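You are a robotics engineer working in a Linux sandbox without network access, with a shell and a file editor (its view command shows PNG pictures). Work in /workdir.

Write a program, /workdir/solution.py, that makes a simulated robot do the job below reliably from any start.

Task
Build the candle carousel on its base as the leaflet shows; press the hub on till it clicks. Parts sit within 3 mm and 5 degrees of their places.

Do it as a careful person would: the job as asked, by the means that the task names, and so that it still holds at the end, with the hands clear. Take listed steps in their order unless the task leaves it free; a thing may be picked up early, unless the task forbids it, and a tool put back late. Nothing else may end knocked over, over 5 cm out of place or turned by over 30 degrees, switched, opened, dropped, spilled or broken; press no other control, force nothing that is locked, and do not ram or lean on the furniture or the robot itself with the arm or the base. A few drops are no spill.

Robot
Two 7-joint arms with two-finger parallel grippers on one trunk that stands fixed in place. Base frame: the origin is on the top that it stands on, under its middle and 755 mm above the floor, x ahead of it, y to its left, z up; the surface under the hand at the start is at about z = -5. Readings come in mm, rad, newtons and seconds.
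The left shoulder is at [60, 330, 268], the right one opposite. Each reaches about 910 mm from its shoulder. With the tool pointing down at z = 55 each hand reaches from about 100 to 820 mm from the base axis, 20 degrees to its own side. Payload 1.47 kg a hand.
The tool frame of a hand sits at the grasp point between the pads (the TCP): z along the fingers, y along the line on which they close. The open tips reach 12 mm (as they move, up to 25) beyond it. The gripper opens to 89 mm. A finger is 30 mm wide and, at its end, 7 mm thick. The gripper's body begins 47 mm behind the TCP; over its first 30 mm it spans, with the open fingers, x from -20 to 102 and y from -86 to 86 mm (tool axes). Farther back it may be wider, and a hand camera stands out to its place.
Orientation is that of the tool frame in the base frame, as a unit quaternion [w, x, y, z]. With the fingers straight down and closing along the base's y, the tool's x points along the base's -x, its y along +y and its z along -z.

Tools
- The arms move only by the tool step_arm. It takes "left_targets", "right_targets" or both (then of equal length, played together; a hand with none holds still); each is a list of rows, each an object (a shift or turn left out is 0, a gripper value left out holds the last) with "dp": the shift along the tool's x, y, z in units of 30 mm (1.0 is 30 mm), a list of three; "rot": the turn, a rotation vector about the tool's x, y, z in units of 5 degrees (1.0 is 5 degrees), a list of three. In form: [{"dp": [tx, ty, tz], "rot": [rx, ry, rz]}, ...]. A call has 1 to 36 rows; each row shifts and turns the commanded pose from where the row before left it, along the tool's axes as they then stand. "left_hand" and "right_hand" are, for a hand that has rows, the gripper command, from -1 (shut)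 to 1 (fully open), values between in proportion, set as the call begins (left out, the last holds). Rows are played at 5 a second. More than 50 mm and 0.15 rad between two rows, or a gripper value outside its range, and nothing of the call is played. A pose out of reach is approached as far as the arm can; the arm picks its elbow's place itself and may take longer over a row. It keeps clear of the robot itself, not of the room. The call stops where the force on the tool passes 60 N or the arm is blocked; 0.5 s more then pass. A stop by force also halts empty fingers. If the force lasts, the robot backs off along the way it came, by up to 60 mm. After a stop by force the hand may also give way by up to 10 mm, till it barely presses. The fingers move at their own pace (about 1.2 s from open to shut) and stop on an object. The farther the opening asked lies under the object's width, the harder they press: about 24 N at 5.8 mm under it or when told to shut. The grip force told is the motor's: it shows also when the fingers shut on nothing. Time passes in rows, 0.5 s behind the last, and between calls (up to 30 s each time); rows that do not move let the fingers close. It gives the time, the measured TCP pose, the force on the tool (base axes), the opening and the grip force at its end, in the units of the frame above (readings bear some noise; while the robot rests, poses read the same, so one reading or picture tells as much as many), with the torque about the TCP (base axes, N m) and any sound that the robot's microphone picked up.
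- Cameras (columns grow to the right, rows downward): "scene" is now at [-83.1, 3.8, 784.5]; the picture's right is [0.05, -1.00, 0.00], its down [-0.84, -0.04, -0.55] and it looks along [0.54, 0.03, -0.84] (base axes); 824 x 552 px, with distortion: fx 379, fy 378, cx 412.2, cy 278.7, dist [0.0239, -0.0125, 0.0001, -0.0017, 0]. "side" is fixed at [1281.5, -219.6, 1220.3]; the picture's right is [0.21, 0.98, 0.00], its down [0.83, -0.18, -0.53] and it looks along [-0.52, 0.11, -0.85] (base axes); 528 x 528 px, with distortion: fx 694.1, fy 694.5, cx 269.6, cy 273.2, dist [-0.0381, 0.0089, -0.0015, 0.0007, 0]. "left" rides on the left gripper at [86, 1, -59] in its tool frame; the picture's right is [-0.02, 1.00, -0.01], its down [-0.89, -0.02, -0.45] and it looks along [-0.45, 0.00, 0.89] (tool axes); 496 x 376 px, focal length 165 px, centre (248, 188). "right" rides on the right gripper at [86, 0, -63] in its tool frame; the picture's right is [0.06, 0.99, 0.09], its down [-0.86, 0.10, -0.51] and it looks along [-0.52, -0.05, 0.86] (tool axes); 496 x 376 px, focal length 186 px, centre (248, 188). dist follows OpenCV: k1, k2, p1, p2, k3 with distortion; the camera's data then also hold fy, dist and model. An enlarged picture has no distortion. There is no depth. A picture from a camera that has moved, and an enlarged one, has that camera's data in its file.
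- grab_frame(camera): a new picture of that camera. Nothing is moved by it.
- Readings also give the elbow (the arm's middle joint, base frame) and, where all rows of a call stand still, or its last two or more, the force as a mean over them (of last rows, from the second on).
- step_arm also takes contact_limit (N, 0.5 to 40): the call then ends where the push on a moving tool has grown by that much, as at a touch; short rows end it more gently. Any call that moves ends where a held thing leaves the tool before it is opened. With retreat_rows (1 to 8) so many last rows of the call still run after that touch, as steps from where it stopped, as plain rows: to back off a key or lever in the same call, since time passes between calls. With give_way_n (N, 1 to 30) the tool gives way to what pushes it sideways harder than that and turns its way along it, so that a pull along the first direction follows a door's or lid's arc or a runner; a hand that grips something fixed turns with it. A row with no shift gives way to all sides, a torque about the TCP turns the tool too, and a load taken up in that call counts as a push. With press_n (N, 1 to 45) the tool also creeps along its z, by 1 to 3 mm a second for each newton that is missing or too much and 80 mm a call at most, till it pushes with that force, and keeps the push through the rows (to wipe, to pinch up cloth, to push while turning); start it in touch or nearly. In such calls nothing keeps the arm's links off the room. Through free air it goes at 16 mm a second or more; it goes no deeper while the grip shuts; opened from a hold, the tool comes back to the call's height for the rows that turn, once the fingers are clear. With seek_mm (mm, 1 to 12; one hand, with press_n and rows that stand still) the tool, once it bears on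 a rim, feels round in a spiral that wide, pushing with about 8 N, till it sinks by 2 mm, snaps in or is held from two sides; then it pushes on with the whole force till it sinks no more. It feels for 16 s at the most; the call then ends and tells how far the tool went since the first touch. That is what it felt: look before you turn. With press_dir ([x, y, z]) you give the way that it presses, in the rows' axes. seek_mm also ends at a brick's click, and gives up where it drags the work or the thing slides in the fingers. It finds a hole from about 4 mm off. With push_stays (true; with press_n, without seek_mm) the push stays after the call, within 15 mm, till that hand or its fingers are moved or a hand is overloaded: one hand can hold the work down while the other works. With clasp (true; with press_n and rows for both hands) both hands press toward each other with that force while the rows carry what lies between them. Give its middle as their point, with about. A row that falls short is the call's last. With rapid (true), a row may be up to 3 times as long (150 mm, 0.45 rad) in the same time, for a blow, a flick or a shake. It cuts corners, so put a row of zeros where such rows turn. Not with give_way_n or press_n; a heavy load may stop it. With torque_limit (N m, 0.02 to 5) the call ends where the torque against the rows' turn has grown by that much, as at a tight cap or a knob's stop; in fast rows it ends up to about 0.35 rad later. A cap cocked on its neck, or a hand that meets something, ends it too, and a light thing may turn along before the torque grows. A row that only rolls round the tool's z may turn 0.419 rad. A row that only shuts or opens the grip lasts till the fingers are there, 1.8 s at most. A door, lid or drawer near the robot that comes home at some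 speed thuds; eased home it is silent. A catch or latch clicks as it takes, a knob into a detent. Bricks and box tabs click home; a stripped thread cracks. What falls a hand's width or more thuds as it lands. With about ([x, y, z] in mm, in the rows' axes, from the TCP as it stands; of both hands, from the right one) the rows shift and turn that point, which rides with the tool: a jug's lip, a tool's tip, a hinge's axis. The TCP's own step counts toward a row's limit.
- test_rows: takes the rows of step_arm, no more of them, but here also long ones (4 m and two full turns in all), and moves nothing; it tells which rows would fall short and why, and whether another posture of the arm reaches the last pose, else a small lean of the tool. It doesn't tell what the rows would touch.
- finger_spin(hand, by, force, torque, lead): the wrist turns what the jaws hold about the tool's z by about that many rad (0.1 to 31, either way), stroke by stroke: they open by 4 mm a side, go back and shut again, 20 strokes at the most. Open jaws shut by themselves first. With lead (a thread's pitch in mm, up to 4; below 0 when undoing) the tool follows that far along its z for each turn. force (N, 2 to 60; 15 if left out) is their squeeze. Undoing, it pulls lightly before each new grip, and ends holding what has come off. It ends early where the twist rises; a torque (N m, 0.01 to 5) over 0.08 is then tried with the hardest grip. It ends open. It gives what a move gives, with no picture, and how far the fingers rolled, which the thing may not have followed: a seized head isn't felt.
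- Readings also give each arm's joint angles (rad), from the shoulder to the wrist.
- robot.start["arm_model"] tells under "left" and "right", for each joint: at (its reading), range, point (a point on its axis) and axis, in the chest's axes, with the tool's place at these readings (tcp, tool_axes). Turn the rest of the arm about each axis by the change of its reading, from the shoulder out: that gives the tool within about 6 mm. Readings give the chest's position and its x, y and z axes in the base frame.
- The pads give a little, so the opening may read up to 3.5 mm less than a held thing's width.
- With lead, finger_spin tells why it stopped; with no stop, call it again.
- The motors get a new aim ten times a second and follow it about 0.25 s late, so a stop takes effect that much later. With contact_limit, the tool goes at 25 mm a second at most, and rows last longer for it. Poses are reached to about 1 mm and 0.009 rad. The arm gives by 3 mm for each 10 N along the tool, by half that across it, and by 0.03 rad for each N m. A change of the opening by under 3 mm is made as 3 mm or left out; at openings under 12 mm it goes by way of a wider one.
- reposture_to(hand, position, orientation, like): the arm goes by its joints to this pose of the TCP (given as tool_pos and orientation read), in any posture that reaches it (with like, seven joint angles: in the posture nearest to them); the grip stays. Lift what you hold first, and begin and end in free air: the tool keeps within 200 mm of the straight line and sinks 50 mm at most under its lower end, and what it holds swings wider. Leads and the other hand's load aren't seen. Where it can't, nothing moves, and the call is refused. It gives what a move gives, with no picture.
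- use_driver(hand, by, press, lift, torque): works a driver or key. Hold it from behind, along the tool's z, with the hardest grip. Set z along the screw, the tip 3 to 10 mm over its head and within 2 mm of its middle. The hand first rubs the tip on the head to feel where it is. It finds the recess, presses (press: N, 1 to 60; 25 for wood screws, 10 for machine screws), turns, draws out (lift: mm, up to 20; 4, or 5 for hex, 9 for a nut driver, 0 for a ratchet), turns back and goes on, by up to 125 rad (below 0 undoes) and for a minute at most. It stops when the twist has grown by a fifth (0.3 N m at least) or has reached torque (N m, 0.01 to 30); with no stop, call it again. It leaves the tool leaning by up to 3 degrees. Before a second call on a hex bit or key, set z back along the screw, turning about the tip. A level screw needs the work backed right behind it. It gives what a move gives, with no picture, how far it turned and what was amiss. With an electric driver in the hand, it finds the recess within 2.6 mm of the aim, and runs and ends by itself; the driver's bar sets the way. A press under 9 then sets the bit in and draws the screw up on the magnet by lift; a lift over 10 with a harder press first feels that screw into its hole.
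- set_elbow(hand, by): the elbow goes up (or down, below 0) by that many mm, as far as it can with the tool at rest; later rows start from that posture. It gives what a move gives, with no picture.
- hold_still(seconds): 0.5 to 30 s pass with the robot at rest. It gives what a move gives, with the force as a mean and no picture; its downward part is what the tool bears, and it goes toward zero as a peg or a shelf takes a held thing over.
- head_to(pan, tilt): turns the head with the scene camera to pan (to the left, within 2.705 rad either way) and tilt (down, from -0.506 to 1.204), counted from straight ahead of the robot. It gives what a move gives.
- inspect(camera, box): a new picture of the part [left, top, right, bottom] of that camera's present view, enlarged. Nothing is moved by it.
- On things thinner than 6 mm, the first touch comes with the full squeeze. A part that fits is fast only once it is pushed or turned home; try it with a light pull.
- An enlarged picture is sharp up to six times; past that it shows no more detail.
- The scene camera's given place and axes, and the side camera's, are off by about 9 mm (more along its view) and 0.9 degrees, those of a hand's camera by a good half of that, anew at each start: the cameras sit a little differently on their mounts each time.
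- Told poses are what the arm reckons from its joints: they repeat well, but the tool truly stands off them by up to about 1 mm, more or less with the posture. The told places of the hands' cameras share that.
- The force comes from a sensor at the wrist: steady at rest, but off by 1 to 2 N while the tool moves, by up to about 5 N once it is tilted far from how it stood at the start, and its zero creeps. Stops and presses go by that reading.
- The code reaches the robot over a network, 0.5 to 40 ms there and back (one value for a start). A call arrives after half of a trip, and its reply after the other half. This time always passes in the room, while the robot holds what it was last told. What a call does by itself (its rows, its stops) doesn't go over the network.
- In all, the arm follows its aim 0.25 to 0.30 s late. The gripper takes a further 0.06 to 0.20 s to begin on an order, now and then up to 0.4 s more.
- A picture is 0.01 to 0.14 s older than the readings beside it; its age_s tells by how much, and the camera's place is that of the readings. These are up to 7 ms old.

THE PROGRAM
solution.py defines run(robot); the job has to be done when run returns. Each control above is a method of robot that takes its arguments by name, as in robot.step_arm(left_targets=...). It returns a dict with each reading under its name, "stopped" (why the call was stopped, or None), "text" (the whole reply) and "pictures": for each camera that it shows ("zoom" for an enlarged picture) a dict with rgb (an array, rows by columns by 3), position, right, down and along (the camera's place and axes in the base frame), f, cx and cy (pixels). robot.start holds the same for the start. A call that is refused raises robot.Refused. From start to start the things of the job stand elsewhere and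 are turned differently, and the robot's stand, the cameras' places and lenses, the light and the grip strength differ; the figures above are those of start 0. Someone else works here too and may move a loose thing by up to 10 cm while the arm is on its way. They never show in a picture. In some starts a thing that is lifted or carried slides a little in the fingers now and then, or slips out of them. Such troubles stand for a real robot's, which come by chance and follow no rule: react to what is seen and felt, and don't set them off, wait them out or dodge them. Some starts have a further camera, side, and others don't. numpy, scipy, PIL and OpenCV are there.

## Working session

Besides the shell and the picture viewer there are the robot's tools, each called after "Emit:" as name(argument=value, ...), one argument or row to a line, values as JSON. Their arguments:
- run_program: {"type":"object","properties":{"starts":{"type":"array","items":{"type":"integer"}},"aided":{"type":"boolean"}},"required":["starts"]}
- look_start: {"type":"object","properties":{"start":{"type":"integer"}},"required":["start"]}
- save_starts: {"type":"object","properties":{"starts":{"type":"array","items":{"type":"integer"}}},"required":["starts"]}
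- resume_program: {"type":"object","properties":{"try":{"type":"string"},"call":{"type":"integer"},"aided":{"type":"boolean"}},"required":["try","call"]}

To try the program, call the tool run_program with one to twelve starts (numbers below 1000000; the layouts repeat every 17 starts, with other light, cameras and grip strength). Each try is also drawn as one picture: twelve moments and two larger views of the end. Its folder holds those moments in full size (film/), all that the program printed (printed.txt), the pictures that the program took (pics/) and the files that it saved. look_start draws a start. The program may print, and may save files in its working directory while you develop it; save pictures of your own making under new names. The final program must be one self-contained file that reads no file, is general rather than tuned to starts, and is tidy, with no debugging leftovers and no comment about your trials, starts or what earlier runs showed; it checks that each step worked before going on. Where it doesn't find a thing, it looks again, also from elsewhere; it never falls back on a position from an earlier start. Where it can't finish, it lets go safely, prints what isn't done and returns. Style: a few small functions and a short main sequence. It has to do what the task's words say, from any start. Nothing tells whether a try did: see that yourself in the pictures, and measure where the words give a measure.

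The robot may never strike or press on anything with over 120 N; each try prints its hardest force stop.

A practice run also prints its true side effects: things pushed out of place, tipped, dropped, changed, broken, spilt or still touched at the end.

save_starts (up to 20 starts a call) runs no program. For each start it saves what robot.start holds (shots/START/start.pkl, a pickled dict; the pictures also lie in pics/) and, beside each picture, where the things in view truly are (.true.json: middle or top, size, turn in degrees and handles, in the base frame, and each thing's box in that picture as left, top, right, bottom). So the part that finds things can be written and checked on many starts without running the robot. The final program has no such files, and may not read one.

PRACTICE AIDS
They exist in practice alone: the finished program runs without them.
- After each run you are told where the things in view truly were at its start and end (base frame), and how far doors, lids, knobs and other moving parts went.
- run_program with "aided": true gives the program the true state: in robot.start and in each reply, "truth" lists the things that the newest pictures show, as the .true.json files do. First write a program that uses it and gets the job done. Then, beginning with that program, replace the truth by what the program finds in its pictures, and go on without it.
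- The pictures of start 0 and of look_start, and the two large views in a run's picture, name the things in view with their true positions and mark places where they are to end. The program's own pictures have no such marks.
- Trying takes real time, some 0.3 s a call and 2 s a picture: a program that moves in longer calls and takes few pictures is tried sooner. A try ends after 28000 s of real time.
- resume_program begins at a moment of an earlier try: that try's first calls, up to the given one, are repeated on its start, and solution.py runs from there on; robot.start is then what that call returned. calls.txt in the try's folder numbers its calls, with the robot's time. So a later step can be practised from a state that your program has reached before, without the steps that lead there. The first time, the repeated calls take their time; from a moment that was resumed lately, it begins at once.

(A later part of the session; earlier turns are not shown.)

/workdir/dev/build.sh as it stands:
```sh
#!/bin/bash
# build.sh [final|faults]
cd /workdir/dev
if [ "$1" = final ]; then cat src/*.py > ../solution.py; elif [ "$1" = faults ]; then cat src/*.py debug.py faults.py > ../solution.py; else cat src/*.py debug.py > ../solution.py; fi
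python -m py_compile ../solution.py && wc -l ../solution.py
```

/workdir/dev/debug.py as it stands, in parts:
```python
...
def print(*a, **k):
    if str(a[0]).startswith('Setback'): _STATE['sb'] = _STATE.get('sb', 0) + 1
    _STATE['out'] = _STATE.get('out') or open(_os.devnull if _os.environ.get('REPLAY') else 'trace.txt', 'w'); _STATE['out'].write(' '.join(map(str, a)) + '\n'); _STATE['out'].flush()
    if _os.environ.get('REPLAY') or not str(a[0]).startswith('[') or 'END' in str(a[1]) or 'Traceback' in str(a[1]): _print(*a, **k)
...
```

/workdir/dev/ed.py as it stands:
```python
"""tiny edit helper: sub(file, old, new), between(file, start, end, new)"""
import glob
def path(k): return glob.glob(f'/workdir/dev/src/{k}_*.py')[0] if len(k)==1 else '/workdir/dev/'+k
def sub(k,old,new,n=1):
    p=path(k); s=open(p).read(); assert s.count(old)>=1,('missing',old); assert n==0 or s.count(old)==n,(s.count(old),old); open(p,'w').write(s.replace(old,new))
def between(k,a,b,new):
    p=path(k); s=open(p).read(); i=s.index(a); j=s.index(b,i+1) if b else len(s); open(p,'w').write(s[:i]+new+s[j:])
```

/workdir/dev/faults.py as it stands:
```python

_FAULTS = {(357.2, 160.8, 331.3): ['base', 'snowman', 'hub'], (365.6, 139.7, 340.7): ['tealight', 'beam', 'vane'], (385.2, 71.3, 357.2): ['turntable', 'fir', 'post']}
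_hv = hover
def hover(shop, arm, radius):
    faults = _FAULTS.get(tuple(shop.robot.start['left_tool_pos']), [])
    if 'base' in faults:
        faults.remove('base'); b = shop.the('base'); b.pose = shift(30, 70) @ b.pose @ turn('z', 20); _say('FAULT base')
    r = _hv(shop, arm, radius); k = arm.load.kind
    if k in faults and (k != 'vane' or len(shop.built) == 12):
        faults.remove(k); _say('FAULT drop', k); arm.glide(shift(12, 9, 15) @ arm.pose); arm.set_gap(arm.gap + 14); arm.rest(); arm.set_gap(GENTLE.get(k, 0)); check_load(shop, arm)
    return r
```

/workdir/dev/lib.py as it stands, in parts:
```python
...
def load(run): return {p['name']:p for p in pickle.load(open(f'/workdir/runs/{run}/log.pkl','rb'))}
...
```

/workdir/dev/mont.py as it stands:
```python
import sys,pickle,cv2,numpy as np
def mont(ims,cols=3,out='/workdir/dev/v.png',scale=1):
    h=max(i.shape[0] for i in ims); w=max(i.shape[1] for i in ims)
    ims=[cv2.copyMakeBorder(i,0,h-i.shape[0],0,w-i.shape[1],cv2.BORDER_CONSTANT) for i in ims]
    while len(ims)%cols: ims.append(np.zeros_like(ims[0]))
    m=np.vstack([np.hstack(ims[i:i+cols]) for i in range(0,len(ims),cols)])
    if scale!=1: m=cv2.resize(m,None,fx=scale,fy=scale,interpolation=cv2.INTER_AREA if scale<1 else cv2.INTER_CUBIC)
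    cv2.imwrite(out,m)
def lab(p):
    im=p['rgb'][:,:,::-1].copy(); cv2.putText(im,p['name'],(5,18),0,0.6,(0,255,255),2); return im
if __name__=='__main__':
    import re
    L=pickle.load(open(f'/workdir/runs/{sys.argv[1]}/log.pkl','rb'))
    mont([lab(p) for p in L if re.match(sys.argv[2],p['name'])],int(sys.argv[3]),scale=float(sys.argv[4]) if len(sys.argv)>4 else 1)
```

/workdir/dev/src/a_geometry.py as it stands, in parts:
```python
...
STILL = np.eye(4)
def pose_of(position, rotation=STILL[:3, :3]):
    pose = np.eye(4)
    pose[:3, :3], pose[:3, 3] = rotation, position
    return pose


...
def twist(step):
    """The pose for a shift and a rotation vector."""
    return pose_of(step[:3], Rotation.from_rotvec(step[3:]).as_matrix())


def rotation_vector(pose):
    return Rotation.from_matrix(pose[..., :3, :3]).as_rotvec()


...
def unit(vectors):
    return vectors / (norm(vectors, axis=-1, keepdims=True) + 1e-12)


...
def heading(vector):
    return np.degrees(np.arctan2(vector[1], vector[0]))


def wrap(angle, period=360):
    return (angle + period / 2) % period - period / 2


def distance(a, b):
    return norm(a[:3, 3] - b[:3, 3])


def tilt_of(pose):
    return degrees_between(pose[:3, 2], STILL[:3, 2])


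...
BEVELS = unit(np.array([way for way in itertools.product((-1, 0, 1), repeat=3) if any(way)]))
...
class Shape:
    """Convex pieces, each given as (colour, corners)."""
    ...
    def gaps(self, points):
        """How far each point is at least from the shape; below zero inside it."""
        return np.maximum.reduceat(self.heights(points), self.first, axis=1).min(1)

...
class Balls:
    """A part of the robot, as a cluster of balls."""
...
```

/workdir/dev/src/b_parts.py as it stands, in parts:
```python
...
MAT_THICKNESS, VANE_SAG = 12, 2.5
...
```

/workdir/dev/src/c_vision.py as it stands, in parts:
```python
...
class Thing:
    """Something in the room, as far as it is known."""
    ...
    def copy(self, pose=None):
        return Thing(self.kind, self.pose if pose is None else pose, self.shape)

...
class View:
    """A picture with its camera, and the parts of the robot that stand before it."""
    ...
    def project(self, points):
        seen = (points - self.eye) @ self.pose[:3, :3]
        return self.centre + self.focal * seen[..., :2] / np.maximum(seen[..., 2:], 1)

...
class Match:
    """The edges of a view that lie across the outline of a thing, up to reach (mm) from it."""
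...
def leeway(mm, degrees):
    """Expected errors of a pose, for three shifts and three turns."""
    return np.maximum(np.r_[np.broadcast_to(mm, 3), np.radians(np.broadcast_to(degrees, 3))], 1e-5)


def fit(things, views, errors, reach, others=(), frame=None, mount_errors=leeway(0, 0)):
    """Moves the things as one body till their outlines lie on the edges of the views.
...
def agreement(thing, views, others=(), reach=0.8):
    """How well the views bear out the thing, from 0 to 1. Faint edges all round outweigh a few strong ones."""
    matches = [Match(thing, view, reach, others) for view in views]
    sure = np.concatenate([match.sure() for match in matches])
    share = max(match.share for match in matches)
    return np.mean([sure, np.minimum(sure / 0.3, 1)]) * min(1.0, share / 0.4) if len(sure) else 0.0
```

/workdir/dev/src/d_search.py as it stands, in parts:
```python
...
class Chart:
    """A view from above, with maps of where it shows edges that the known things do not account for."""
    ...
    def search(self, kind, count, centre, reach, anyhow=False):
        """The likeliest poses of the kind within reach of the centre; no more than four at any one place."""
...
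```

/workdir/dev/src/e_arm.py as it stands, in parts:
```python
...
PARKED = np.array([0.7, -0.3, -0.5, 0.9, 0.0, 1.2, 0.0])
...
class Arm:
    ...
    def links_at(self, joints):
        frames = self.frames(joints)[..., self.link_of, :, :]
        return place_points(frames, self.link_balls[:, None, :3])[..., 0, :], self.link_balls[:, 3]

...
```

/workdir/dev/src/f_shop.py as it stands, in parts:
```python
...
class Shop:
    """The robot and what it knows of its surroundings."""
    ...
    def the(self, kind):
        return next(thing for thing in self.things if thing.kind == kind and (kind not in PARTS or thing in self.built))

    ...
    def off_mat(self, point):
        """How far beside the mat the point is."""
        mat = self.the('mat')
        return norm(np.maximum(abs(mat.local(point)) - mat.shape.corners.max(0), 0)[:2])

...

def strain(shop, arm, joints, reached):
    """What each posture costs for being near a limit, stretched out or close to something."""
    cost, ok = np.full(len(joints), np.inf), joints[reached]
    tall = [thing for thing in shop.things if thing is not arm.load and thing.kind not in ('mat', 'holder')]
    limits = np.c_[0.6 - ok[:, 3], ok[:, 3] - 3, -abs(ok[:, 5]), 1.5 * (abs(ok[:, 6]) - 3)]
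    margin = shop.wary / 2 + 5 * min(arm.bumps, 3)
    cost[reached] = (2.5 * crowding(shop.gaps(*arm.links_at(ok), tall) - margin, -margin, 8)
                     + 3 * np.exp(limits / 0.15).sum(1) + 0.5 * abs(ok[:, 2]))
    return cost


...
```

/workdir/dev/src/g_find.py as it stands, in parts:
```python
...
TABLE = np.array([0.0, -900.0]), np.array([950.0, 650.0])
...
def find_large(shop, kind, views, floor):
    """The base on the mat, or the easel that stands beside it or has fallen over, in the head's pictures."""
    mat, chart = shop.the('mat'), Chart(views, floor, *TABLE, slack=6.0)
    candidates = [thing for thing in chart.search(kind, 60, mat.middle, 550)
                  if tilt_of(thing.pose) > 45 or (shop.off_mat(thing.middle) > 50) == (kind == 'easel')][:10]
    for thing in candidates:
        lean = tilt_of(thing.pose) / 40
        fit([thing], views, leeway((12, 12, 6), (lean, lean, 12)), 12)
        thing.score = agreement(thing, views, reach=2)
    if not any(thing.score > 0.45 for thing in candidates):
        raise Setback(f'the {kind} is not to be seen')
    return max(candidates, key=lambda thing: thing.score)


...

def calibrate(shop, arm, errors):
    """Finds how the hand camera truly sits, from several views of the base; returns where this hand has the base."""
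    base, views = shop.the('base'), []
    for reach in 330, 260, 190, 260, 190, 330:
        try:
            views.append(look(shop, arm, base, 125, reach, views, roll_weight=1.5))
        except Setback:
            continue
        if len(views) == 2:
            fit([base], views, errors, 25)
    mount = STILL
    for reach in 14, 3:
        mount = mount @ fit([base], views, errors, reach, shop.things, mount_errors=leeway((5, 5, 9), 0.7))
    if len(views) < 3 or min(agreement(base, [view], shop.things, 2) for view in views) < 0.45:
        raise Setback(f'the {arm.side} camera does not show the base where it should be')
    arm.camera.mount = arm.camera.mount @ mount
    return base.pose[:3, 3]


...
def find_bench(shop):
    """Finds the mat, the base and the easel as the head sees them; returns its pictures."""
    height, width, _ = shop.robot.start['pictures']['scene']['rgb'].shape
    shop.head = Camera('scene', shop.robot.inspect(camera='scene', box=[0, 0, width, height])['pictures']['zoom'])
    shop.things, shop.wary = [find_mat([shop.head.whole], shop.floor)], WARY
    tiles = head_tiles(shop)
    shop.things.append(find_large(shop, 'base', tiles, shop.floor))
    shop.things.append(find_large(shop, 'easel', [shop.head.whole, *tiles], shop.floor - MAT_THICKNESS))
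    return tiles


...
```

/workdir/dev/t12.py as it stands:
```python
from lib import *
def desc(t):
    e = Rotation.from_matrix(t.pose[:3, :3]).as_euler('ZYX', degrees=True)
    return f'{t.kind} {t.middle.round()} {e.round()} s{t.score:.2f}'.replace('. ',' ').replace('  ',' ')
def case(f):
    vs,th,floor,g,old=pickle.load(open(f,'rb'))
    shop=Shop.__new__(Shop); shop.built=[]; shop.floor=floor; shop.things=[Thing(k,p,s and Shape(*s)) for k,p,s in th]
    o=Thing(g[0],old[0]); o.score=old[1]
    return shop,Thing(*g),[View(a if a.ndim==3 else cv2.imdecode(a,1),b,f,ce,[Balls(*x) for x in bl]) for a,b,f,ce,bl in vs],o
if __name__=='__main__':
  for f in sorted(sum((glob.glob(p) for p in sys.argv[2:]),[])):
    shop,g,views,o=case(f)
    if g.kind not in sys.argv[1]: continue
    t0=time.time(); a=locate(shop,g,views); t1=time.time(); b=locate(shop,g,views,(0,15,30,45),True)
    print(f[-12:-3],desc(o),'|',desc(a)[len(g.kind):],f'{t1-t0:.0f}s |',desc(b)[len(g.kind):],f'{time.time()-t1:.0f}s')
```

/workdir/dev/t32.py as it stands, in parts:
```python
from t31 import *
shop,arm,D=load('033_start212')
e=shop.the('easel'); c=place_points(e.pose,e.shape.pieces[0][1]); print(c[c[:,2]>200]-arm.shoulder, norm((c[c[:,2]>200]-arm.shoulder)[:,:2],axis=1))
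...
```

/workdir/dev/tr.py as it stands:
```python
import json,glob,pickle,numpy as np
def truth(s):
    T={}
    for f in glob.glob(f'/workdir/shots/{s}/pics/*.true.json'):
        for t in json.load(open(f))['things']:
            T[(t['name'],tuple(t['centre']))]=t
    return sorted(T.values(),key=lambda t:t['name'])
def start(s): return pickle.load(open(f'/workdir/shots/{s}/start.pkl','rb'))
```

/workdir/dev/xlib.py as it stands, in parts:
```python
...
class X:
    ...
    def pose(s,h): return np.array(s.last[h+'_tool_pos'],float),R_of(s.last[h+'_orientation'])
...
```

```bash
cd /workdir/dev && cat > t36.py <<'EOF'
from lib import *
import lib
def calcase(f):
    vs,th,floor,errors,ok=pickle.load(open(f,'rb'))
    shop=Shop.__new__(Shop); shop.built=[]; shop.floor=floor; shop.things=[Thing(k,p,s and Shape(*s)) for k,p,s in th]
    return shop,[View(cv2.imdecode(a,1),b,f,ce,[Balls(*x) for x in bl]) for a,b,f,ce,bl in vs],errors,ok
def tw(p): return f'{p[:3,3].round(1)} {np.degrees(rotation_vector(p)).round(2)}'
def old(shop,base,views,errors):
    fit([base], views[:2], errors, 25); mount=STILL
    for reach in 14, 3:
        mount = mount @ fit([base], views, errors, reach, shop.things, mount_errors=leeway((5, 5, 9), 0.7))
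    return mount
if __name__=='__main__':
  for f in sorted(glob.glob('cal/*.pk')):
    shop,views,errors,ok=calcase(f); base=shop.the('base'); b0=base.pose
    m=old(shop,base,views,errors)
    print(f[4:-3],bool(ok),tw(m),(base.pose-b0)[:3,3].round(1),np.array([agreement(base,[v],shop.things,2) for v in views]).round(2))
EOF
python t36.py
```

```text
032_start100_0 True [4.8 3.4 5. ] [ 0.52 -0.46  0.35] [-9.4 -1.2 17.8] [0.78 0.9  0.8  0.85 0.88 0.69]
032_start100_1 True [-6.9  1.  -7. ] [0.3  0.09 0.21] [-0.8  0.7 -1. ] [0.86 0.8  0.75 0.89 0.9  0.83]
032_start104_0 True [  0.7  -3.1 -16.5] [ 0.24 -0.05 -0.18] [-3.8  5.  -8.7] [0.94 0.9  0.9  0.89 0.89 0.89]
032_start104_1 True [ 2.5 -4.2  0.3] [ 0.54  0.34 -0.23] [ 0.6  0.  -0.1] [0.89 0.88 0.87 0.84 0.88 0.88]
033_start205_0 True [-6.7  4.3  9.5] [-0.18 -0.09  0.21] [-13.   -4.3 -19.8] [0.93 0.89 0.91 0.9  0.89 0.89]
033_start205_1 True [-3.5  0.6  3.3] [-0.4   0.27 -0.36] [ 0.6 -0.6 -0.7] [0.93 0.92 0.92 0.89 0.87 0.9 ]
033_start206_0 True [0.1 5.7 4.1] [-0.13  0.21 -1.18] [ 5.6 -3.3 -4. ] [0.92 0.88 0.88 0.66 0.82 0.52]
033_start206_1 True [-0.3 -0.1 -8.5] [ 0.05  0.16 -0.07] [-1.  -0.5  0.7] [0.91 0.88 0.89 0.87 0.87 0.88]
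033_start208_0 True [-5.3  3.1 -3.3] [-0.02 -0.28 -0.32] [-12.1   1.2  10.2] [0.9  0.8  0.89 0.89 0.89 0.85]
033_start208_1 True [1.8 1.9 2.6] [ 0.23 -0.26 -0.03] [ 1.5  0.4 -0.5] [0.88 0.91 0.89 0.87 0.89 0.86]
033_start209_0 True [-2.2  5.7  8.7] [-0.85  0.25  0.11] [4.3 2.4 0.2] [0.92 0.89 0.91 0.87 0.87 0.91]
033_start209_1 True [ -5.   -1.  -11.7] [-0.21 -0.11 -0.2 ] [-0.1 -0.1 -0.1] [0.91 0.89 0.88 0.87 0.89 0.9 ]
033_start210_0 True [-0.6  1.9  2.9] [ 0.76 -0.18 -0.18] [ 5.7 11.  13.2] [0.88 0.79 0.86 0.79 0.81 0.78]
033_start210_1 True [ 3.  -2.4 -3.2] [-0.45 -0.46 -0.07] [ 0.7 -0.4 -1.5] [0.93 0.91 0.87 0.91 0.84 0.85]
033_start216_0 True [0.3 3.  0.8] [ 0.46  0.33 -0.39] [-16.3  -0.9  -1.8] [0.89 0.92 0.9  0.92 0.91 0.84]
033_start216_1 True [ 4.  -1.5 -7.7] [ 0.13 -0.05 -0.21] [-0.  -0.1 -0.5] [0.87 0.9  0.89 0.88 0.9  0.9 ]
033_start218_0 True [-7.6 -0.9 -1.4] [-0.16 -0.4   0.05] [-0.7  0.7 -0.8] [0.93 0.82 0.87 0.91 0.87 0.85]
033_start218_1 True [ 2.6 -1.9  7.1] [-0.39  0.31 -0.63] [-0.5  0.5  0.2] [0.94 0.88 0.86 0.91 0.89 0.88]
034_start212_0 True [ 0.4 -0.9  4.6] [-0.23 -0.27  0.63] [ 7.7  0.6 -7.7] [0.87 0.86 0.93 0.89 0.9  0.9 ]
034_start212_1 True [ 1.3 -2.   2.3] [-0.12  0.18 -0.98] [-0.4  0.2 -0.1] [0.91 0.88 0.88 0.89 0.87 0.91]
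034_start213_0 True [-7.4  2.   5.8] [ 0.1  -0.08  0.34] [-20.4  -9.6   2.4] [0.85 0.9  0.9  0.9  0.93 0.9 ]
034_start213_1 True [-0.  -1.9 -9.9] [-1.12 -0.3   0.57] [-0.2  1.   1. ] [0.89 0.86 0.7  0.88 0.89 0.76]
034_start214_0 True [-1.5  7.1  9.5] [-0.34 -0.01  0.23] [-12.6  -9.7 -16.3] [0.92 0.89 0.9  0.85 0.85 0.88]
034_start214_1 True [-5.9 -0.7 -6. ] [-0.08 -0.13 -0.3 ] [ 0.3 -0.3 -1.5] [0.93 0.89 0.89 0.88 0.83 0.84]
034_start215_0 True [5.5 4.3 2. ] [-0.08  0.03  0.51] [-3.8 -1.4 -2.6] [0.88 0.94 0.87 0.78 0.91 0.89]
034_start215_1 True [-0.9 -1.4 -8.7] [-0.04 -0.17  0.33] [ 0.7 -0.9 -0.4] [0.92 0.85 0.91 0.89 0.91 0.9 ]
034_start217_0 True [-5.4  5.6 -6.1] [-0.27  0.19 -0.71] [13.7 18.  10.3] [0.83 0.86 0.9  0.88 0.82 0.72]
034_start217_1 True [ -3.5   0.7 -10.9] [0.16 0.37 0.23] [ 0.2  0.7 -1.1] [0.89 0.9  0.86 0.86 0.76 0.81]
034_start220_0 True [-0.9 -0.6 -5.3] [-0.12  0.21 -0.09] [-1.9 -8.6 20.9] [0.95 0.79 0.92 0.9  0.91 0.86]
034_start220_1 True [ 3.2 -1.   4.7] [-0.13 -0.13 -0.36] [ 0.3 -2.   0.1] [0.93 0.93 0.92 0.92 0.92 0.9 ]
034_start221_0 True [-2.5 -1.2 -6.8] [ 0.49 -0.03  0.  ] [ 5.6 10.  19.3] [0.87 0.9  0.89 0.89 0.86 0.88]
034_start221_1 True [ -1.1 -10.4 -12. ] [ 0.4   0.28 -0.33] [-0.1  0.5  0.1] [0.84 0.89 0.84 0.9  0.9  0.82]
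034_start224_0 True [-3.7 -2.6 -1.7] [0.04 0.05 0.28] [ 14.9  -7.3 -27.4] [0.91 0.91 0.92 0.91 0.91 0.88]
034_start224_1 True [-4.8 -1.6  1.7] [ 0.04  0.06 -0.26] [ 0.3 -0.4  0.3] [0.92 0.86 0.9  0.9  0.9  0.9 ]
034_start228_0 True [-0.4  3.2 -7.9] [-0.34 -0.1  -0.16] [-8.1 16.8 -3.7] [0.91 0.92 0.9  0.91 0.91 0.84]
034_start228_1 True [-4.   2.4 -2.3] [0.29 0.51 0.34] [ 1.4 -0.8 -0.7] [0.89 0.87 0.89 0.89 0.87 0.87]
034_start229_0 False [ 1.8 -3.3 -9.2] [0.21 0.49 0.43] [10.1 21.1  0.4] [0.92 0.88]
034_start229_1 False [ 1.6 -3.3 -9.3] [0.21 0.55 0.45] [ 6.7 24.  -0.1] [0.92 0.87]
034_start229_2 True [  1.4   1.1 -14.1] [0.39 0.56 0.32] [11.8 19.1 12.9] [0.92 0.87 0.88 0.89 0.87 0.91]
034_start229_3 True [ -2.2   3.  -11.5] [-0.15  0.19 -0.3 ] [ 0.3  0.7 -1.1] [0.93 0.91 0.9  0.91 0.9  0.91]
034_start237_0 True [-3.   0.4 13.2] [0.43 0.07 0.02] [-6.   7.7  8.8] [0.93 0.94 0.88 0.91 0.91 0.93]
034_start237_1 True [  3.3  -1.2 -10.9] [-0.73 -0.19  0.03] [ 0.7 -0.4  0. ] [0.9  0.91 0.9  0.9  0.89 0.89]
```

```bash
cd /workdir/dev && python t30.py 034_start229 | tail -1; python t31.py 034_start229 2>&1 | head -3; cat > t37.py <<'EOF'
from t36 import *
rng=np.random.default_rng(1); bad=0;n=0
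for f in sorted(glob.glob('cal/*_0.pk')):
  for k in range(2):
    shop,views,errors,ok=calcase(f); base=shop.the('base')
    if not ok: continue
    d=unit(rng.normal(size=3))*45; base.pose=pose_of(d)@ok[1]
    m=old(shop,base,views,errors); n+=1
    e=norm((base.pose-ok[1])[:3,3])
    if e>.7: print(f[4:-3],d.round(),e.round(1),np.array([agreement(base,[v],shop.things,2) for v in views]).round(2))
print(n)
EOF
python t37.py
```

```text
STOP saved
034_start229 from [ 1.1   0.07 -1.01  2.09  0.13  1.16  0.61] [ 492.5 -268.9  190. ] to [-0.77  0.13  0.6   2.31  0.67  0.99  2.18] [ 473.66 -285.21  119.18] easel [163.62 -45.65 115.65]
[]
Traceback (most recent call last):
032_start100_0 [16. 39. 16.] 43.0 [0.17 0.17 0.19 0.19 0.27 0.15]
032_start100_0 [-36.  25.  12.] 33.2 [0.18 0.19 0.24 0.2  0.26 0.18]
032_start104_0 [-28.  30.  19.] 40.1 [0.22 0.26 0.19 0.16 0.23 0.19]
033_start206_0 [-43. -14.   0.] 21.5 [0.22 0.41 0.19 0.26 0.21 0.71]
033_start206_0 [-7. 35. 27.] 48.6 [0.22 0.26 0.25 0.17 0.25 0.17]
033_start208_0 [-37. -26.  -2.] 40.1 [0.15 0.14 0.13 0.21 0.25 0.13]
033_start208_0 [-36.  18.  19.] 27.1 [0.1  0.28 0.15 0.21 0.18 0.17]
033_start209_0 [ 39. -21.  -7.] 45.5 [0.12 0.14 0.14 0.15 0.17 0.17]
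033_start210_0 [-13. -43.   4.] 17.9 [0.13 0.17 0.86 0.09 0.31 0.83]
033_start216_0 [ -3. -45.  -5.] 39.6 [0.22 0.15 0.23 0.24 0.24 0.17]
033_start218_0 [24. 36. 13.] 23.8 [0.13 0.2  0.2  0.22 0.25 0.58]
033_start218_0 [-31.  27. -19.] 20.9 [0.12 0.16 0.57 0.21 0.17 0.16]
034_start212_0 [ 24. -29.  25.] 47.8 [0.17 0.13 0.18 0.19 0.33 0.15]
034_start214_0 [  9.  43. -10.] 33.0 [0.09 0.12 0.32 0.11 0.15 0.37]
034_start215_0 [-32.  30.  10.] 29.3 [0.19 0.16 0.32 0.28 0.13 0.2 ]
034_start217_0 [ -5. -22.  39.] 48.5 [0.13 0.17 0.14 0.2  0.18 0.14]
034_start220_0 [ 31.  24. -22.] 43.0 [0.08 0.26 0.11 0.14 0.12 0.32]
034_start224_0 [ 13. -26.  34.] 28.3 [0.3  0.17 0.23 0.24 0.31 0.28]
034_start237_0 [ 42.  -3. -16.] 25.2 [0.12 0.12 0.25 0.12 0.17 0.19]
38
```

```bash
cd /workdir/dev && cat > t37.py <<'EOF'
from t36 import *
def new(shop,base,views,errors):
    tries=[base.copy(pose_of(offset)@base.pose) for offset in 2*errors[0]*BEVELS[::2]]
    for one in tries: fit([one],views[:2],errors,25)
    base.pose=max(tries,key=lambda one: agreement(one,views[:2],reach=5)).pose; mount=STILL
    for reach in 22, 8, 3:
        mount = mount @ fit([base], views, errors, reach, shop.things, mount_errors=leeway((5, 5, 9), 0.7))
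    return mount
rng=np.random.default_rng(1); n=0; t=time.time()
for f in sorted(glob.glob('cal/*_%s.pk'%sys.argv[1])):
  for k in range(2):
    d=unit(rng.normal(size=3))*45*(sys.argv[1]=='0'); extra=twist(unit(rng.normal(size=6))*4.2*leeway((4,4,8),.45))
    for fn in old,new:
      shop,views,errors,ok=calcase(f); base=shop.the('base')
      if not ok or (fn is old and sys.argv[1]=='0'): continue
      base.pose=pose_of(d)@ok[1]
      if k:
        for v in views: v.pose=v.pose@ok[0]@extra
      m=fn(shop,base,views,errors); n+=1
      e=norm((base.pose-ok[1])[:3,3]); a=np.array([agreement(base,[v],shop.things,2) for v in views])
      if e>.7 or a.min()<.5: print(fn.__name__,f[4:-3],d.round(),k and tw(extra),e.round(1),a.round(2))
print(n,time.time()-t)
EOF
(python t37.py 0 > o1.txt & python t37.py 1 > o2.txt; wait); cat o1.txt o2.txt
```

```text
38 398.5887944698334
76 433.78770565986633
```

```bash
cd /workdir/dev && python - <<'EOF'
from ed import *
sub('g', """        if len(views) == 2:
            fit([base], views, errors, 25)
    mount = STILL
    for reach in 14, 3:
""", """        if len(views) == 2:
            base.pose = rough_fit(base, views, errors)
    mount = STILL
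    for reach in 22, 8, 3:
""")
sub('g', """def calibrate(shop, arm, errors):""", '''def rough_fit(thing, views, errors):
    """The best of several fits that set out from all round the supposed pose."""
    tries = [thing.copy(pose_of(2 * errors[:3] * way) @ thing.pose) for way in BEVELS[::2]]
    for one in tries:
        fit([one], views, errors, 25)
    return max(tries, key=lambda one: agreement(one, views, reach=5)).pose


def calibrate(shop, arm, errors):''')
sub('f', """def strain(shop, arm, joints, reached):
    \"\"\"What each posture costs for being near a limit, stretched out or close to something.\"\"\"
""", '''def cut_off(shop, arm, joints):
    """For each posture: would the bulge of the shoulder have to pass through the easel to get there?"""
    sweep = np.c_[np.linspace(-2, 2, 41), np.tile(PARKED[1:], (41, 1))]
    tight = sweep[shop.gaps(*arm.links_at(sweep), [shop.the('easel')])[:, -1] < 3, 0]
    return ((joints[:, :1] - tight) * (PARKED[0] - tight) < 0).any(1)


def strain(shop, arm, joints, reached):
    """What each posture costs for being near a limit, stretched out, close to something or cut off."""
''')
sub('f', """                     + 3 * np.exp(limits / 0.15).sum(1) + 0.5 * abs(ok[:, 2]))""", """                     + 3 * np.exp(limits / 0.15).sum(1) + 0.5 * abs(ok[:, 2]) + 50 * cut_off(shop, arm, ok))""")
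EOF
cat > t38.py <<'EOF'
from t31 import *
import time
for r in '034_start229','033_start212','033_start220':
  shop,arm,D=load(r)
  for arm in shop.arms:
    q=np.zeros((21,7)); q[:,0]=np.linspace(-2,2,21); t=time.time()
    print(r,arm.side,cut_off(shop,arm,q).astype(int),round(time.time()-t,4))
EOF
python t38.py; cat t7.py | head -50
```

```text
034_start229 right [1 1 1 1 1 1 1 1 1 1 1 1 1 0 0 0 0 0 0 0 0] 0.0049
034_start229 left [0 0 0 0 0 0 0 0 0 0 0 0 0 0 0 0 0 0 0 0 0] 0.0015
033_start212 right [0 0 0 0 0 0 0 0 0 0 0 0 0 0 0 0 0 0 0 0 0] 0.0018
033_start212 left [0 0 0 0 0 0 0 0 0 0 0 0 0 0 0 0 0 0 0 0 0] 0.0022
033_start220 right [0 0 0 0 0 0 0 0 0 0 0 0 0 0 0 0 0 0 0 0 0] 0.0019
033_start220 left [0 0 0 0 0 0 0 0 0 0 0 0 0 0 0 0 0 0 0 0 0] 0.002
from lib import *
class R: 
    Refused=Exception
B=pickle.load(open('big.pkl','rb'))
def make(s):
    r=R(); r.start=tr.start(s); shop=Shop(r); shop.wary=0
    T=true_things(tr.truth(s)); shop.floor=T[0].pose[2,3]
    shop.things=T+[Thing('easel',shift(z=shop.floor-12-B[s][2][1][2,3])@B[s][2][1]),Thing('mat',shift(z=shop.floor-B[s][1][1][2,3])@B[s][1][1])]
    for t in T:
        if t.t['tilt']>4:
            rest={'vane':(11,-30) if t.t['tilt']<40 else (0,-58),'tealight':(35,0)}.get(t.kind,(96,0))
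            if t.kind=='vane' and t.t['tilt']<25: rest=(0,-t.t['tilt'])
            t.pose=pose_of(t.t['centre'])@turn('z',t.t['yaw'])@turn('y',rest[0])@turn('x',rest[1])@shift(*-t.mid)
    return shop
if __name__=='__main__':
  for s in map(int,sys.argv[1:]):
    shop=make(s); print(s,end=': ')
    for kind,n in PARTS.items():
        for part in shop.loose(kind):
            t0=time.time(); takes={arm: ways_to_take(shop, arm, part) for arm in shop.arms}; parent,seats=free_seats(shop,kind); p=plan_direct(shop,part,takes)
            print(f"{kind[:2]}{p.cost:.0f}{p.arm.side[0] if p.arm else ''}",end='')
            if p.cost>20:
                d=plan_detour(shop,part,takes); print(f'(det{d.cost:.0f} {time.time()-t0:.0f}s @{part.middle.round()})',end='')
            print(end=' ',flush=True)
            part.pose=parent.pose@seats[0]; assert accept_if_seated(shop,part)
    print()
```

```bash
cd /workdir/dev && cat > t39.py <<'EOF'
from t31 import *
shop,arm,D=load('033_start212'); out=[]
for r in sorted(glob.glob('../runs/0[23]*_start*')):
    fs=sorted(glob.glob(r+'/case*.pk'))
    if not fs: continue
    try: vs,th,floor,g,old=pickle.load(open(fs[0],'rb'))
    except Exception: continue
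    e=[Thing(k,p) for k,p,s in th if k=='easel'][0]; s=int(r.split('start')[1]); shop.floor=floor
    sweep = np.c_[np.linspace(-1.5, 1.5, 31), np.tile(PARKED[1:], (31, 1))]
    g=[shop.gaps(*a.links_at(sweep),[e])[:,-1] for a in shop.arms]
    if min(map(min,g))<25: out.append((s%17,s,' '.join(f'{x.min():.0f}@{sweep[x.argmin(),0]:.1f}' for x in g),e.pose[:3,3].round().tolist(),round(heading(e.pose[:,0]),1).item()))
for o in sorted(out): print(*o)
EOF
python t39.py
```

```text
3 20 -4@-0.8 40@-1.5 [276.0, -303.0, -9.0] 45.3
3 37 -4@-0.8 40@-1.5 [277.0, -305.0, -9.0] 45.5
3 224 -4@-0.8 40@-1.5 [275.0, -303.0, -10.0] 45.0
4 21 15@-1.3 40@-1.5 [218.0, -176.0, -2.0] 14.8
4 208 15@-1.3 40@-1.5 [218.0, -176.0, -1.0] 15.0
5 22 25@-1.5 40@-1.5 [267.0, -99.0, -5.0] -1.5
5 209 24@-1.5 40@-1.5 [268.0, -99.0, -5.0] -1.9
7 24 1@-1.3 40@-1.5 [230.0, -76.0, -5.0] 1.3
7 228 1@-1.3 40@-1.5 [229.0, -77.0, -4.0] 1.4
8 42 13@0.3 40@-1.5 [173.0, -24.0, -9.0] -24.5
8 212 11@0.3 40@-1.5 [173.0, -24.0, -9.0] -23.9
8 212 13@0.3 40@-1.5 [174.0, -23.0, -9.0] -24.1
8 229 10@0.3 40@-1.5 [173.0, -25.0, -9.0] -23.8
9 26 -7@-0.7 40@-1.5 [177.0, -208.0, -4.0] 48.4
9 111 -10@-0.8 40@-1.5 [177.0, -211.0, -4.0] 46.7
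9 213 -10@-0.8 40@-1.5 [179.0, -213.0, -5.0] 46.5
10 27 18@-1.4 40@-1.5 [221.0, -158.0, -1.0] 12.5
10 44 17@-1.4 40@-1.5 [221.0, -159.0, -1.0] 12.3
10 214 17@-1.4 40@-1.5 [221.0, -161.0, -1.0] 12.5
11 28 -0@-1.1 40@-1.5 [205.0, -224.0, -4.0] 26.6
11 215 -0@-1.1 40@-1.5 [204.0, -224.0, -4.0] 26.4
12 12 21@-1.0 40@-1.5 [257.0, -269.0, -6.0] 33.4
12 216 21@-1.0 40@-1.5 [258.0, -269.0, -6.0] 33.7
13 13 5@-1.5 40@-1.5 [242.0, -323.0, -4.0] -4.7
13 30 6@-1.5 40@-1.5 [242.0, -327.0, -5.0] -4.2
13 47 4@-1.5 40@-1.5 [242.0, -323.0, -4.0] -4.8
13 217 4@-1.5 40@-1.5 [241.0, -326.0, -4.0] -4.2
14 14 21@-1.3 40@-1.5 [226.0, -175.0, -5.0] 13.6
14 218 22@-1.3 40@-1.5 [227.0, -179.0, -3.0] 14.3
```

Emit:
save_starts(
  starts=[66,83,134,151,168,185,202,236,253,270,287,304],
)

```text
shots/66: start.pkl, pics/000_scene.true.json, pics/000_right.true.json, pics/000_left.true.json, pics/000_side.true.json
shots/83: start.pkl, pics/000_scene.true.json, pics/000_right.true.json, pics/000_left.true.json, pics/000_side.true.json
start 134: the simulator could not run this start; take another
shots/151: start.pkl, pics/000_scene.true.json, pics/000_right.true.json, pics/000_left.true.json, pics/000_side.true.json
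shots/168: start.pkl, pics/000_scene.true.json, pics/000_right.true.json, pics/000_left.true.json, pics/000_side.true.json
shots/185: start.pkl, pics/000_scene.true.json, pics/000_right.true.json, pics/000_left.true.json, pics/000_side.true.json
shots/202: start.pkl, pics/000_scene.true.json, pics/000_right.true.json, pics/000_left.true.json, pics/000_side.true.json
start 236: the simulator could not run this start; take another
shots/253: start.pkl, pics/000_scene.true.json, pics/000_right.true.json, pics/000_left.true.json, pics/000_side.true.json
start 270: the simulator could not run this start; take another
shots/287: start.pkl, pics/000_scene.true.json, pics/000_right.true.json, pics/000_left.true.json, pics/000_side.true.json
start 304: the simulator could not run this start; take another
```

```bash
cd /workdir/dev && python - <<'EOF'
import cv2,numpy as np
ims=[]
for s in (15,32,49,66,83,100,151,168,185,202,253,287):
    im=cv2.imread(f'../shots/{s}/pics/000_scene.png')[70:410,230:760]; im=cv2.resize(im,None,fx=.72,fy=.72,interpolation=cv2.INTER_AREA)
    cv2.putText(im,str(s),(5,20),0,.7,(0,255,255),2); ims.append(im)
cv2.imwrite('v.png',np.vstack([np.hstack(ims[i:i+4]) for i in (0,4,8)]))
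EOF
```

```text
(no output)
```

View /workdir/dev/v.png

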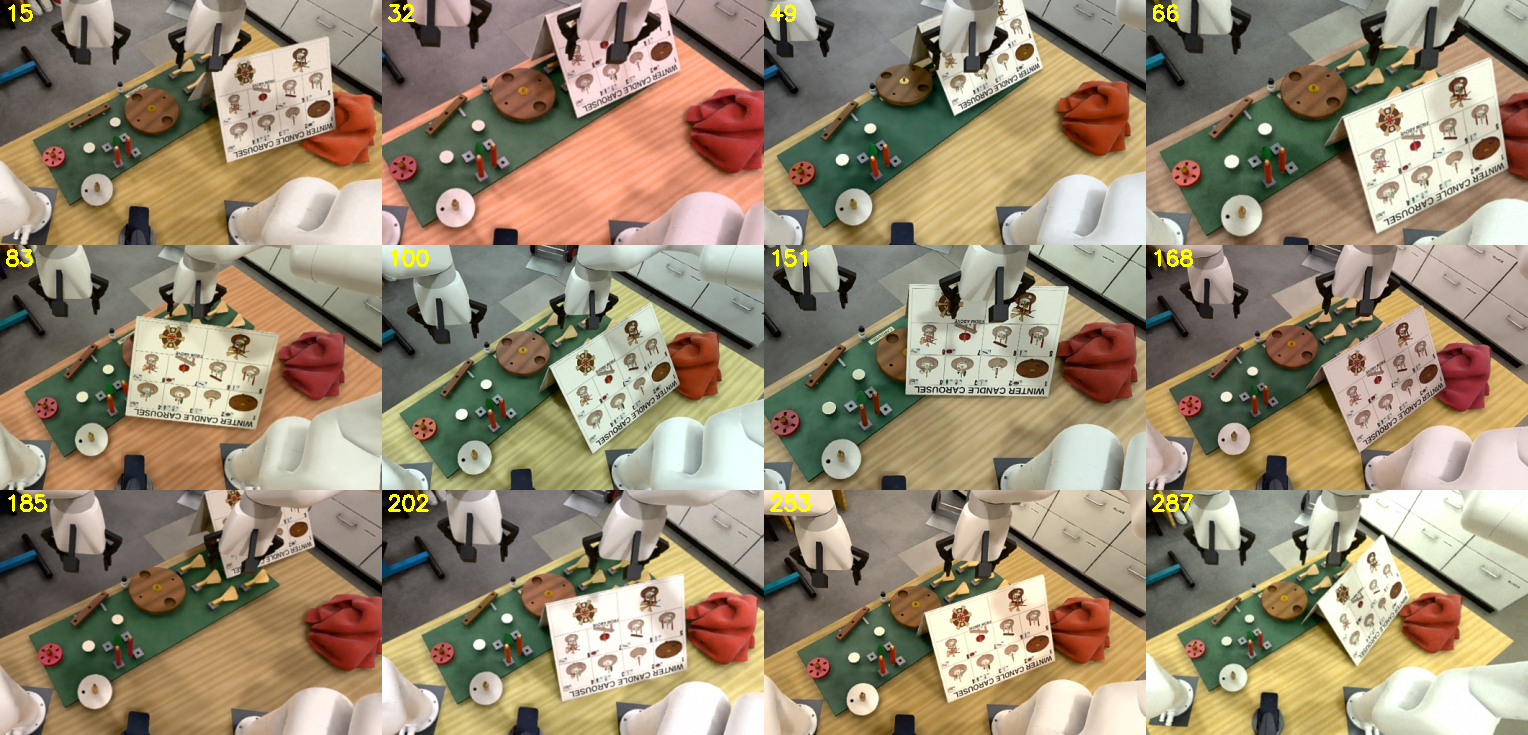

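```bash
cd /workdir/dev && cat t25.py; python - <<'EOF'
from ed import *
sub('g', """    mat, chart = shop.the('mat'), Chart(views, floor, *TABLE, slack=6.0)
    candidates = [thing for thing in chart.search(kind, 60, mat.middle, 550)
""", """    screens = [thing for thing in shop.things if thing.kind == 'easel']
    candidates = [thing for thing in Chart(views, floor, *TABLE, screens, 6.0).search(kind, 60, shop.the('mat').middle, 550)
""")
sub('g', """    candidates = [thing for thing in Chart(views, floor, *TABLE, screens, 6.0).search(kind, 60, shop.the('mat').middle, 550)
""", """    chart = Chart(views, floor, *TABLE, screens, slack=6.0)
    candidates = [thing for thing in chart.search(kind, 60, shop.the('mat').middle, 550)
""")
sub('g', """        fit([thing], views, leeway((12, 12, 6), (lean, lean, 12)), 12)
        thing.score = agreement(thing, views, reach=2)
""", """        fit([thing], views, leeway((12, 12, 6), (lean, lean, 12)), 12, screens)
        thing.score = agreement(thing, views, screens, 2)
""")
sub('g', """    shop.things.append(find_large(shop, 'base', tiles, shop.floor))
    shop.things.append(find_large(shop, 'easel', [shop.head.whole, *tiles], shop.floor - MAT_THICKNESS))
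""", """    shop.things.append(find_large(shop, 'easel', [shop.head.whole, *tiles], shop.floor - MAT_THICKNESS))
    shop.things.append(find_large(shop, 'base', tiles, shop.floor))
""")
EOF
```

```text
from t12 import *
from replay import decode
for d in sorted(sum((glob.glob('../runs/'+p) for p in sys.argv[1:]),[])):
    if not glob.glob(d+'/log00.pk') or d.endswith('030_start17'): continue
    with open(d+'/log00.pk','rb') as f:
        class R: Refused=Exception
        r0=R(); r0.start=pickle.load(f); shop=Shop(r0); V=[]
        while (r:=pickle.load(f))[0]!='inspect': last=r
        for a in shop.arms: a.note(last[2])
        c=Camera('scene',decode(r[2])['pictures']['zoom'])
        while (r:=pickle.load(f))[0]=='inspect': v=view_of(decode(r[2])['pictures']['zoom'],[a.balls() for a in shop.arms]); v.rgb=c.balanced(v.rgb); V.append(v)
    shop.things=[find_mat([c.whole],7.)]
    print(d[8:],desc(find_large(shop,'base',V,7.))[-5:],desc(find_large(shop,'easel',[c.whole,*V],-5.)))
```

```bash
cd /workdir/dev && python - <<'EOF'
s=open('t25.py').read()
s=s[:s.index("    print(d[8:]")]+"""    e=find_large(shop,'easel',[c.whole,*V],-5.); shop.things.append(e)
    print(d[8:],desc(find_large(shop,'base',V,7.)),desc(e))
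"""
open('t25.py','w').write(s)
EOF
python t25.py '034_start2[12]*' '032_start100' && ./build.sh
```

```text
032_start100 base [529 -34 22.] [142 -0  0.] s0.91 easel [ 352 -334  78.] [-134 -81 167.] s0.75
034_start212 base [ 456 -226  38.] [64 0 0.] s0.89 easel [165 -23 131.] [-24  0 -0.] s0.77
034_start213 base [402 -30 32.] [48 -0 -0.] s0.89 easel [ 209 -214 117.] [48 -0 -0.] s0.54
034_start214 base [497 -74 56.] [29 -0 0.] s0.92 easel [ 232 -152 145.] [12 -0 0.] s0.72
034_start215 base [441 -78 38.] [110 -0  0.] s0.90 easel [ 204 -221 132.] [26 0 -0.] s0.85
034_start217 base [ 531 -382  26.] [86 0 0.] s0.86 easel [ 224 -340 125.] [-4 0 -0.] s0.60
034_start219 base [467 -64 37.] [84 0 0.] s0.60 easel [ 332 -283  78.] [-167 -79 -180.] s0.57
034_start220 base [570 -23 14.] [93 -0 0.] s0.89 easel [263 -20 112.] [-2 0 -0.] s0.72
034_start221 base [449 -88 16.] [121 -0  0.] s0.87 easel [ 214 -204 116.] [27 0 -0.] s0.79
034_start224 base [448 -65 57.] [131 -0 -0.] s0.89 easel [ 260 -298 147.] [45 -0 -0.] s0.73
034_start228 base [ 544 -132  39.] [87 0 0.] s0.89 easel [236 -89 133.] [ 1 0 -0.] s0.78
034_start229 base [ 453 -248  25.] [64 0 0.] s0.88 easel [164 -46 116.] [-24  0 -0.] s0.67
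2176 ../solution.py
```

```bash
cd /workdir/dev && python - <<'EOF'
s=open('t25.py').read()
s=s[:s.index("    e=find_large")]+"""    views=[c.whole,*V]; chart = Chart(views, -5., *TABLE, slack=6.0)
    C=[thing for thing in chart.search('easel', 60, shop.the('mat').middle, 550) if tilt_of(thing.pose) > 45 or (shop.off_mat(thing.middle) > 50)][:10]
    for i,thing in enumerate(C):
        lean = tilt_of(thing.pose) / 40; fit([thing], views, leeway((12, 12, 6), (lean, lean, 12)), 12); thing.score = agreement(thing, views, reach=2); thing.i=i
    C.sort(key=lambda t:-t.score); W=[t for t in C if distance(t.pose,C[0].pose)>25 or abs(wrap(heading(t.pose[:,0])-heading(C[0].pose[:,0])))>8]
    print(d[8:],desc(C[0]),[t.i for t in C if t not in W],'| wrong',W and desc(W[0]))
"""
open('t40.py','w').write(s)
EOF
python t40.py '0[23]*_start26' '03*_start111' '03*_start213' '02*_start13' '0[23]*_start30' '03*_start47' '03*_start217' '03*_start104' '03*_start229'
```

```text
023_start13 easel [ 238 -328 140.] [-5 -0 0.] s0.68 [1] | wrong easel [ 247 -244 137.] [-5 -0 -0.] s0.59
029_start26 easel [ 202 -212 122.] [49 -0 -0.] s0.63 [0] | wrong easel [ 257 -441  74.] [-157 -79 175.] s0.48
029_start30 easel [ 243 -324 135.] [-5 -0 0.] s0.71 [0] | wrong easel [ 243 -371 129.] [-5 -0 0.] s0.65
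030_start47 easel [ 243 -326 129.] [-5 0 0.] s0.68 [0] | wrong easel [ 523 -381  74.] [ -6 -85 177.] s0.50
032_start104 easel [234 -40 134.] [13 -0 -0.] s0.85 [0] | wrong easel [412 40 59.] [-161 -76 174.] s0.53
032_start111 easel [ 176 -210 116.] [47 0 -0.] s0.84 [0] | wrong easel [ 74 -116 115.] [47 0 0.] s0.46
034_start213 easel [ 209 -214 117.] [48 -0 -0.] s0.54 [0] | wrong easel [ 256 -432  69.] [-156 -79 176.] s0.43
034_start217 easel [ 224 -340 125.] [-4 0 -0.] s0.60 [0] | wrong easel [273 -52 131.] [-11  0  0.] s0.52
034_start229 easel [164 -46 116.] [-24  0 -0.] s0.67 [0] | wrong easel [ 420 -340  74.] [ -7 -85 173.] s0.54
```

```bash
cd /workdir/dev && cat >> t40.py <<'EOF'
    im=cv2.resize(c.whole.rgb[:,:,::-1].copy(),None,fx=2,fy=2)
    c.whole.blockers=V[0].blockers
    for t,col in (C[0],(0,255,0)),(W[0],(255,0,255)):
        for u in c.whole.project(Match(t,c.whole,1,[]).points): cv2.circle(im,(2*u).round().astype(int).tolist(),2,col,-1)
    globals().setdefault('IM',[]).append(im[350:1000,600:1400])
cv2.imwrite('v.png',cv2.resize(np.hstack(IM),None,fx=.66,fy=.66,interpolation=cv2.INTER_AREA))
EOF
python t40.py '03*_start213' '029_start30' '03*_start217' >/dev/null
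```

```text
(no output)
```

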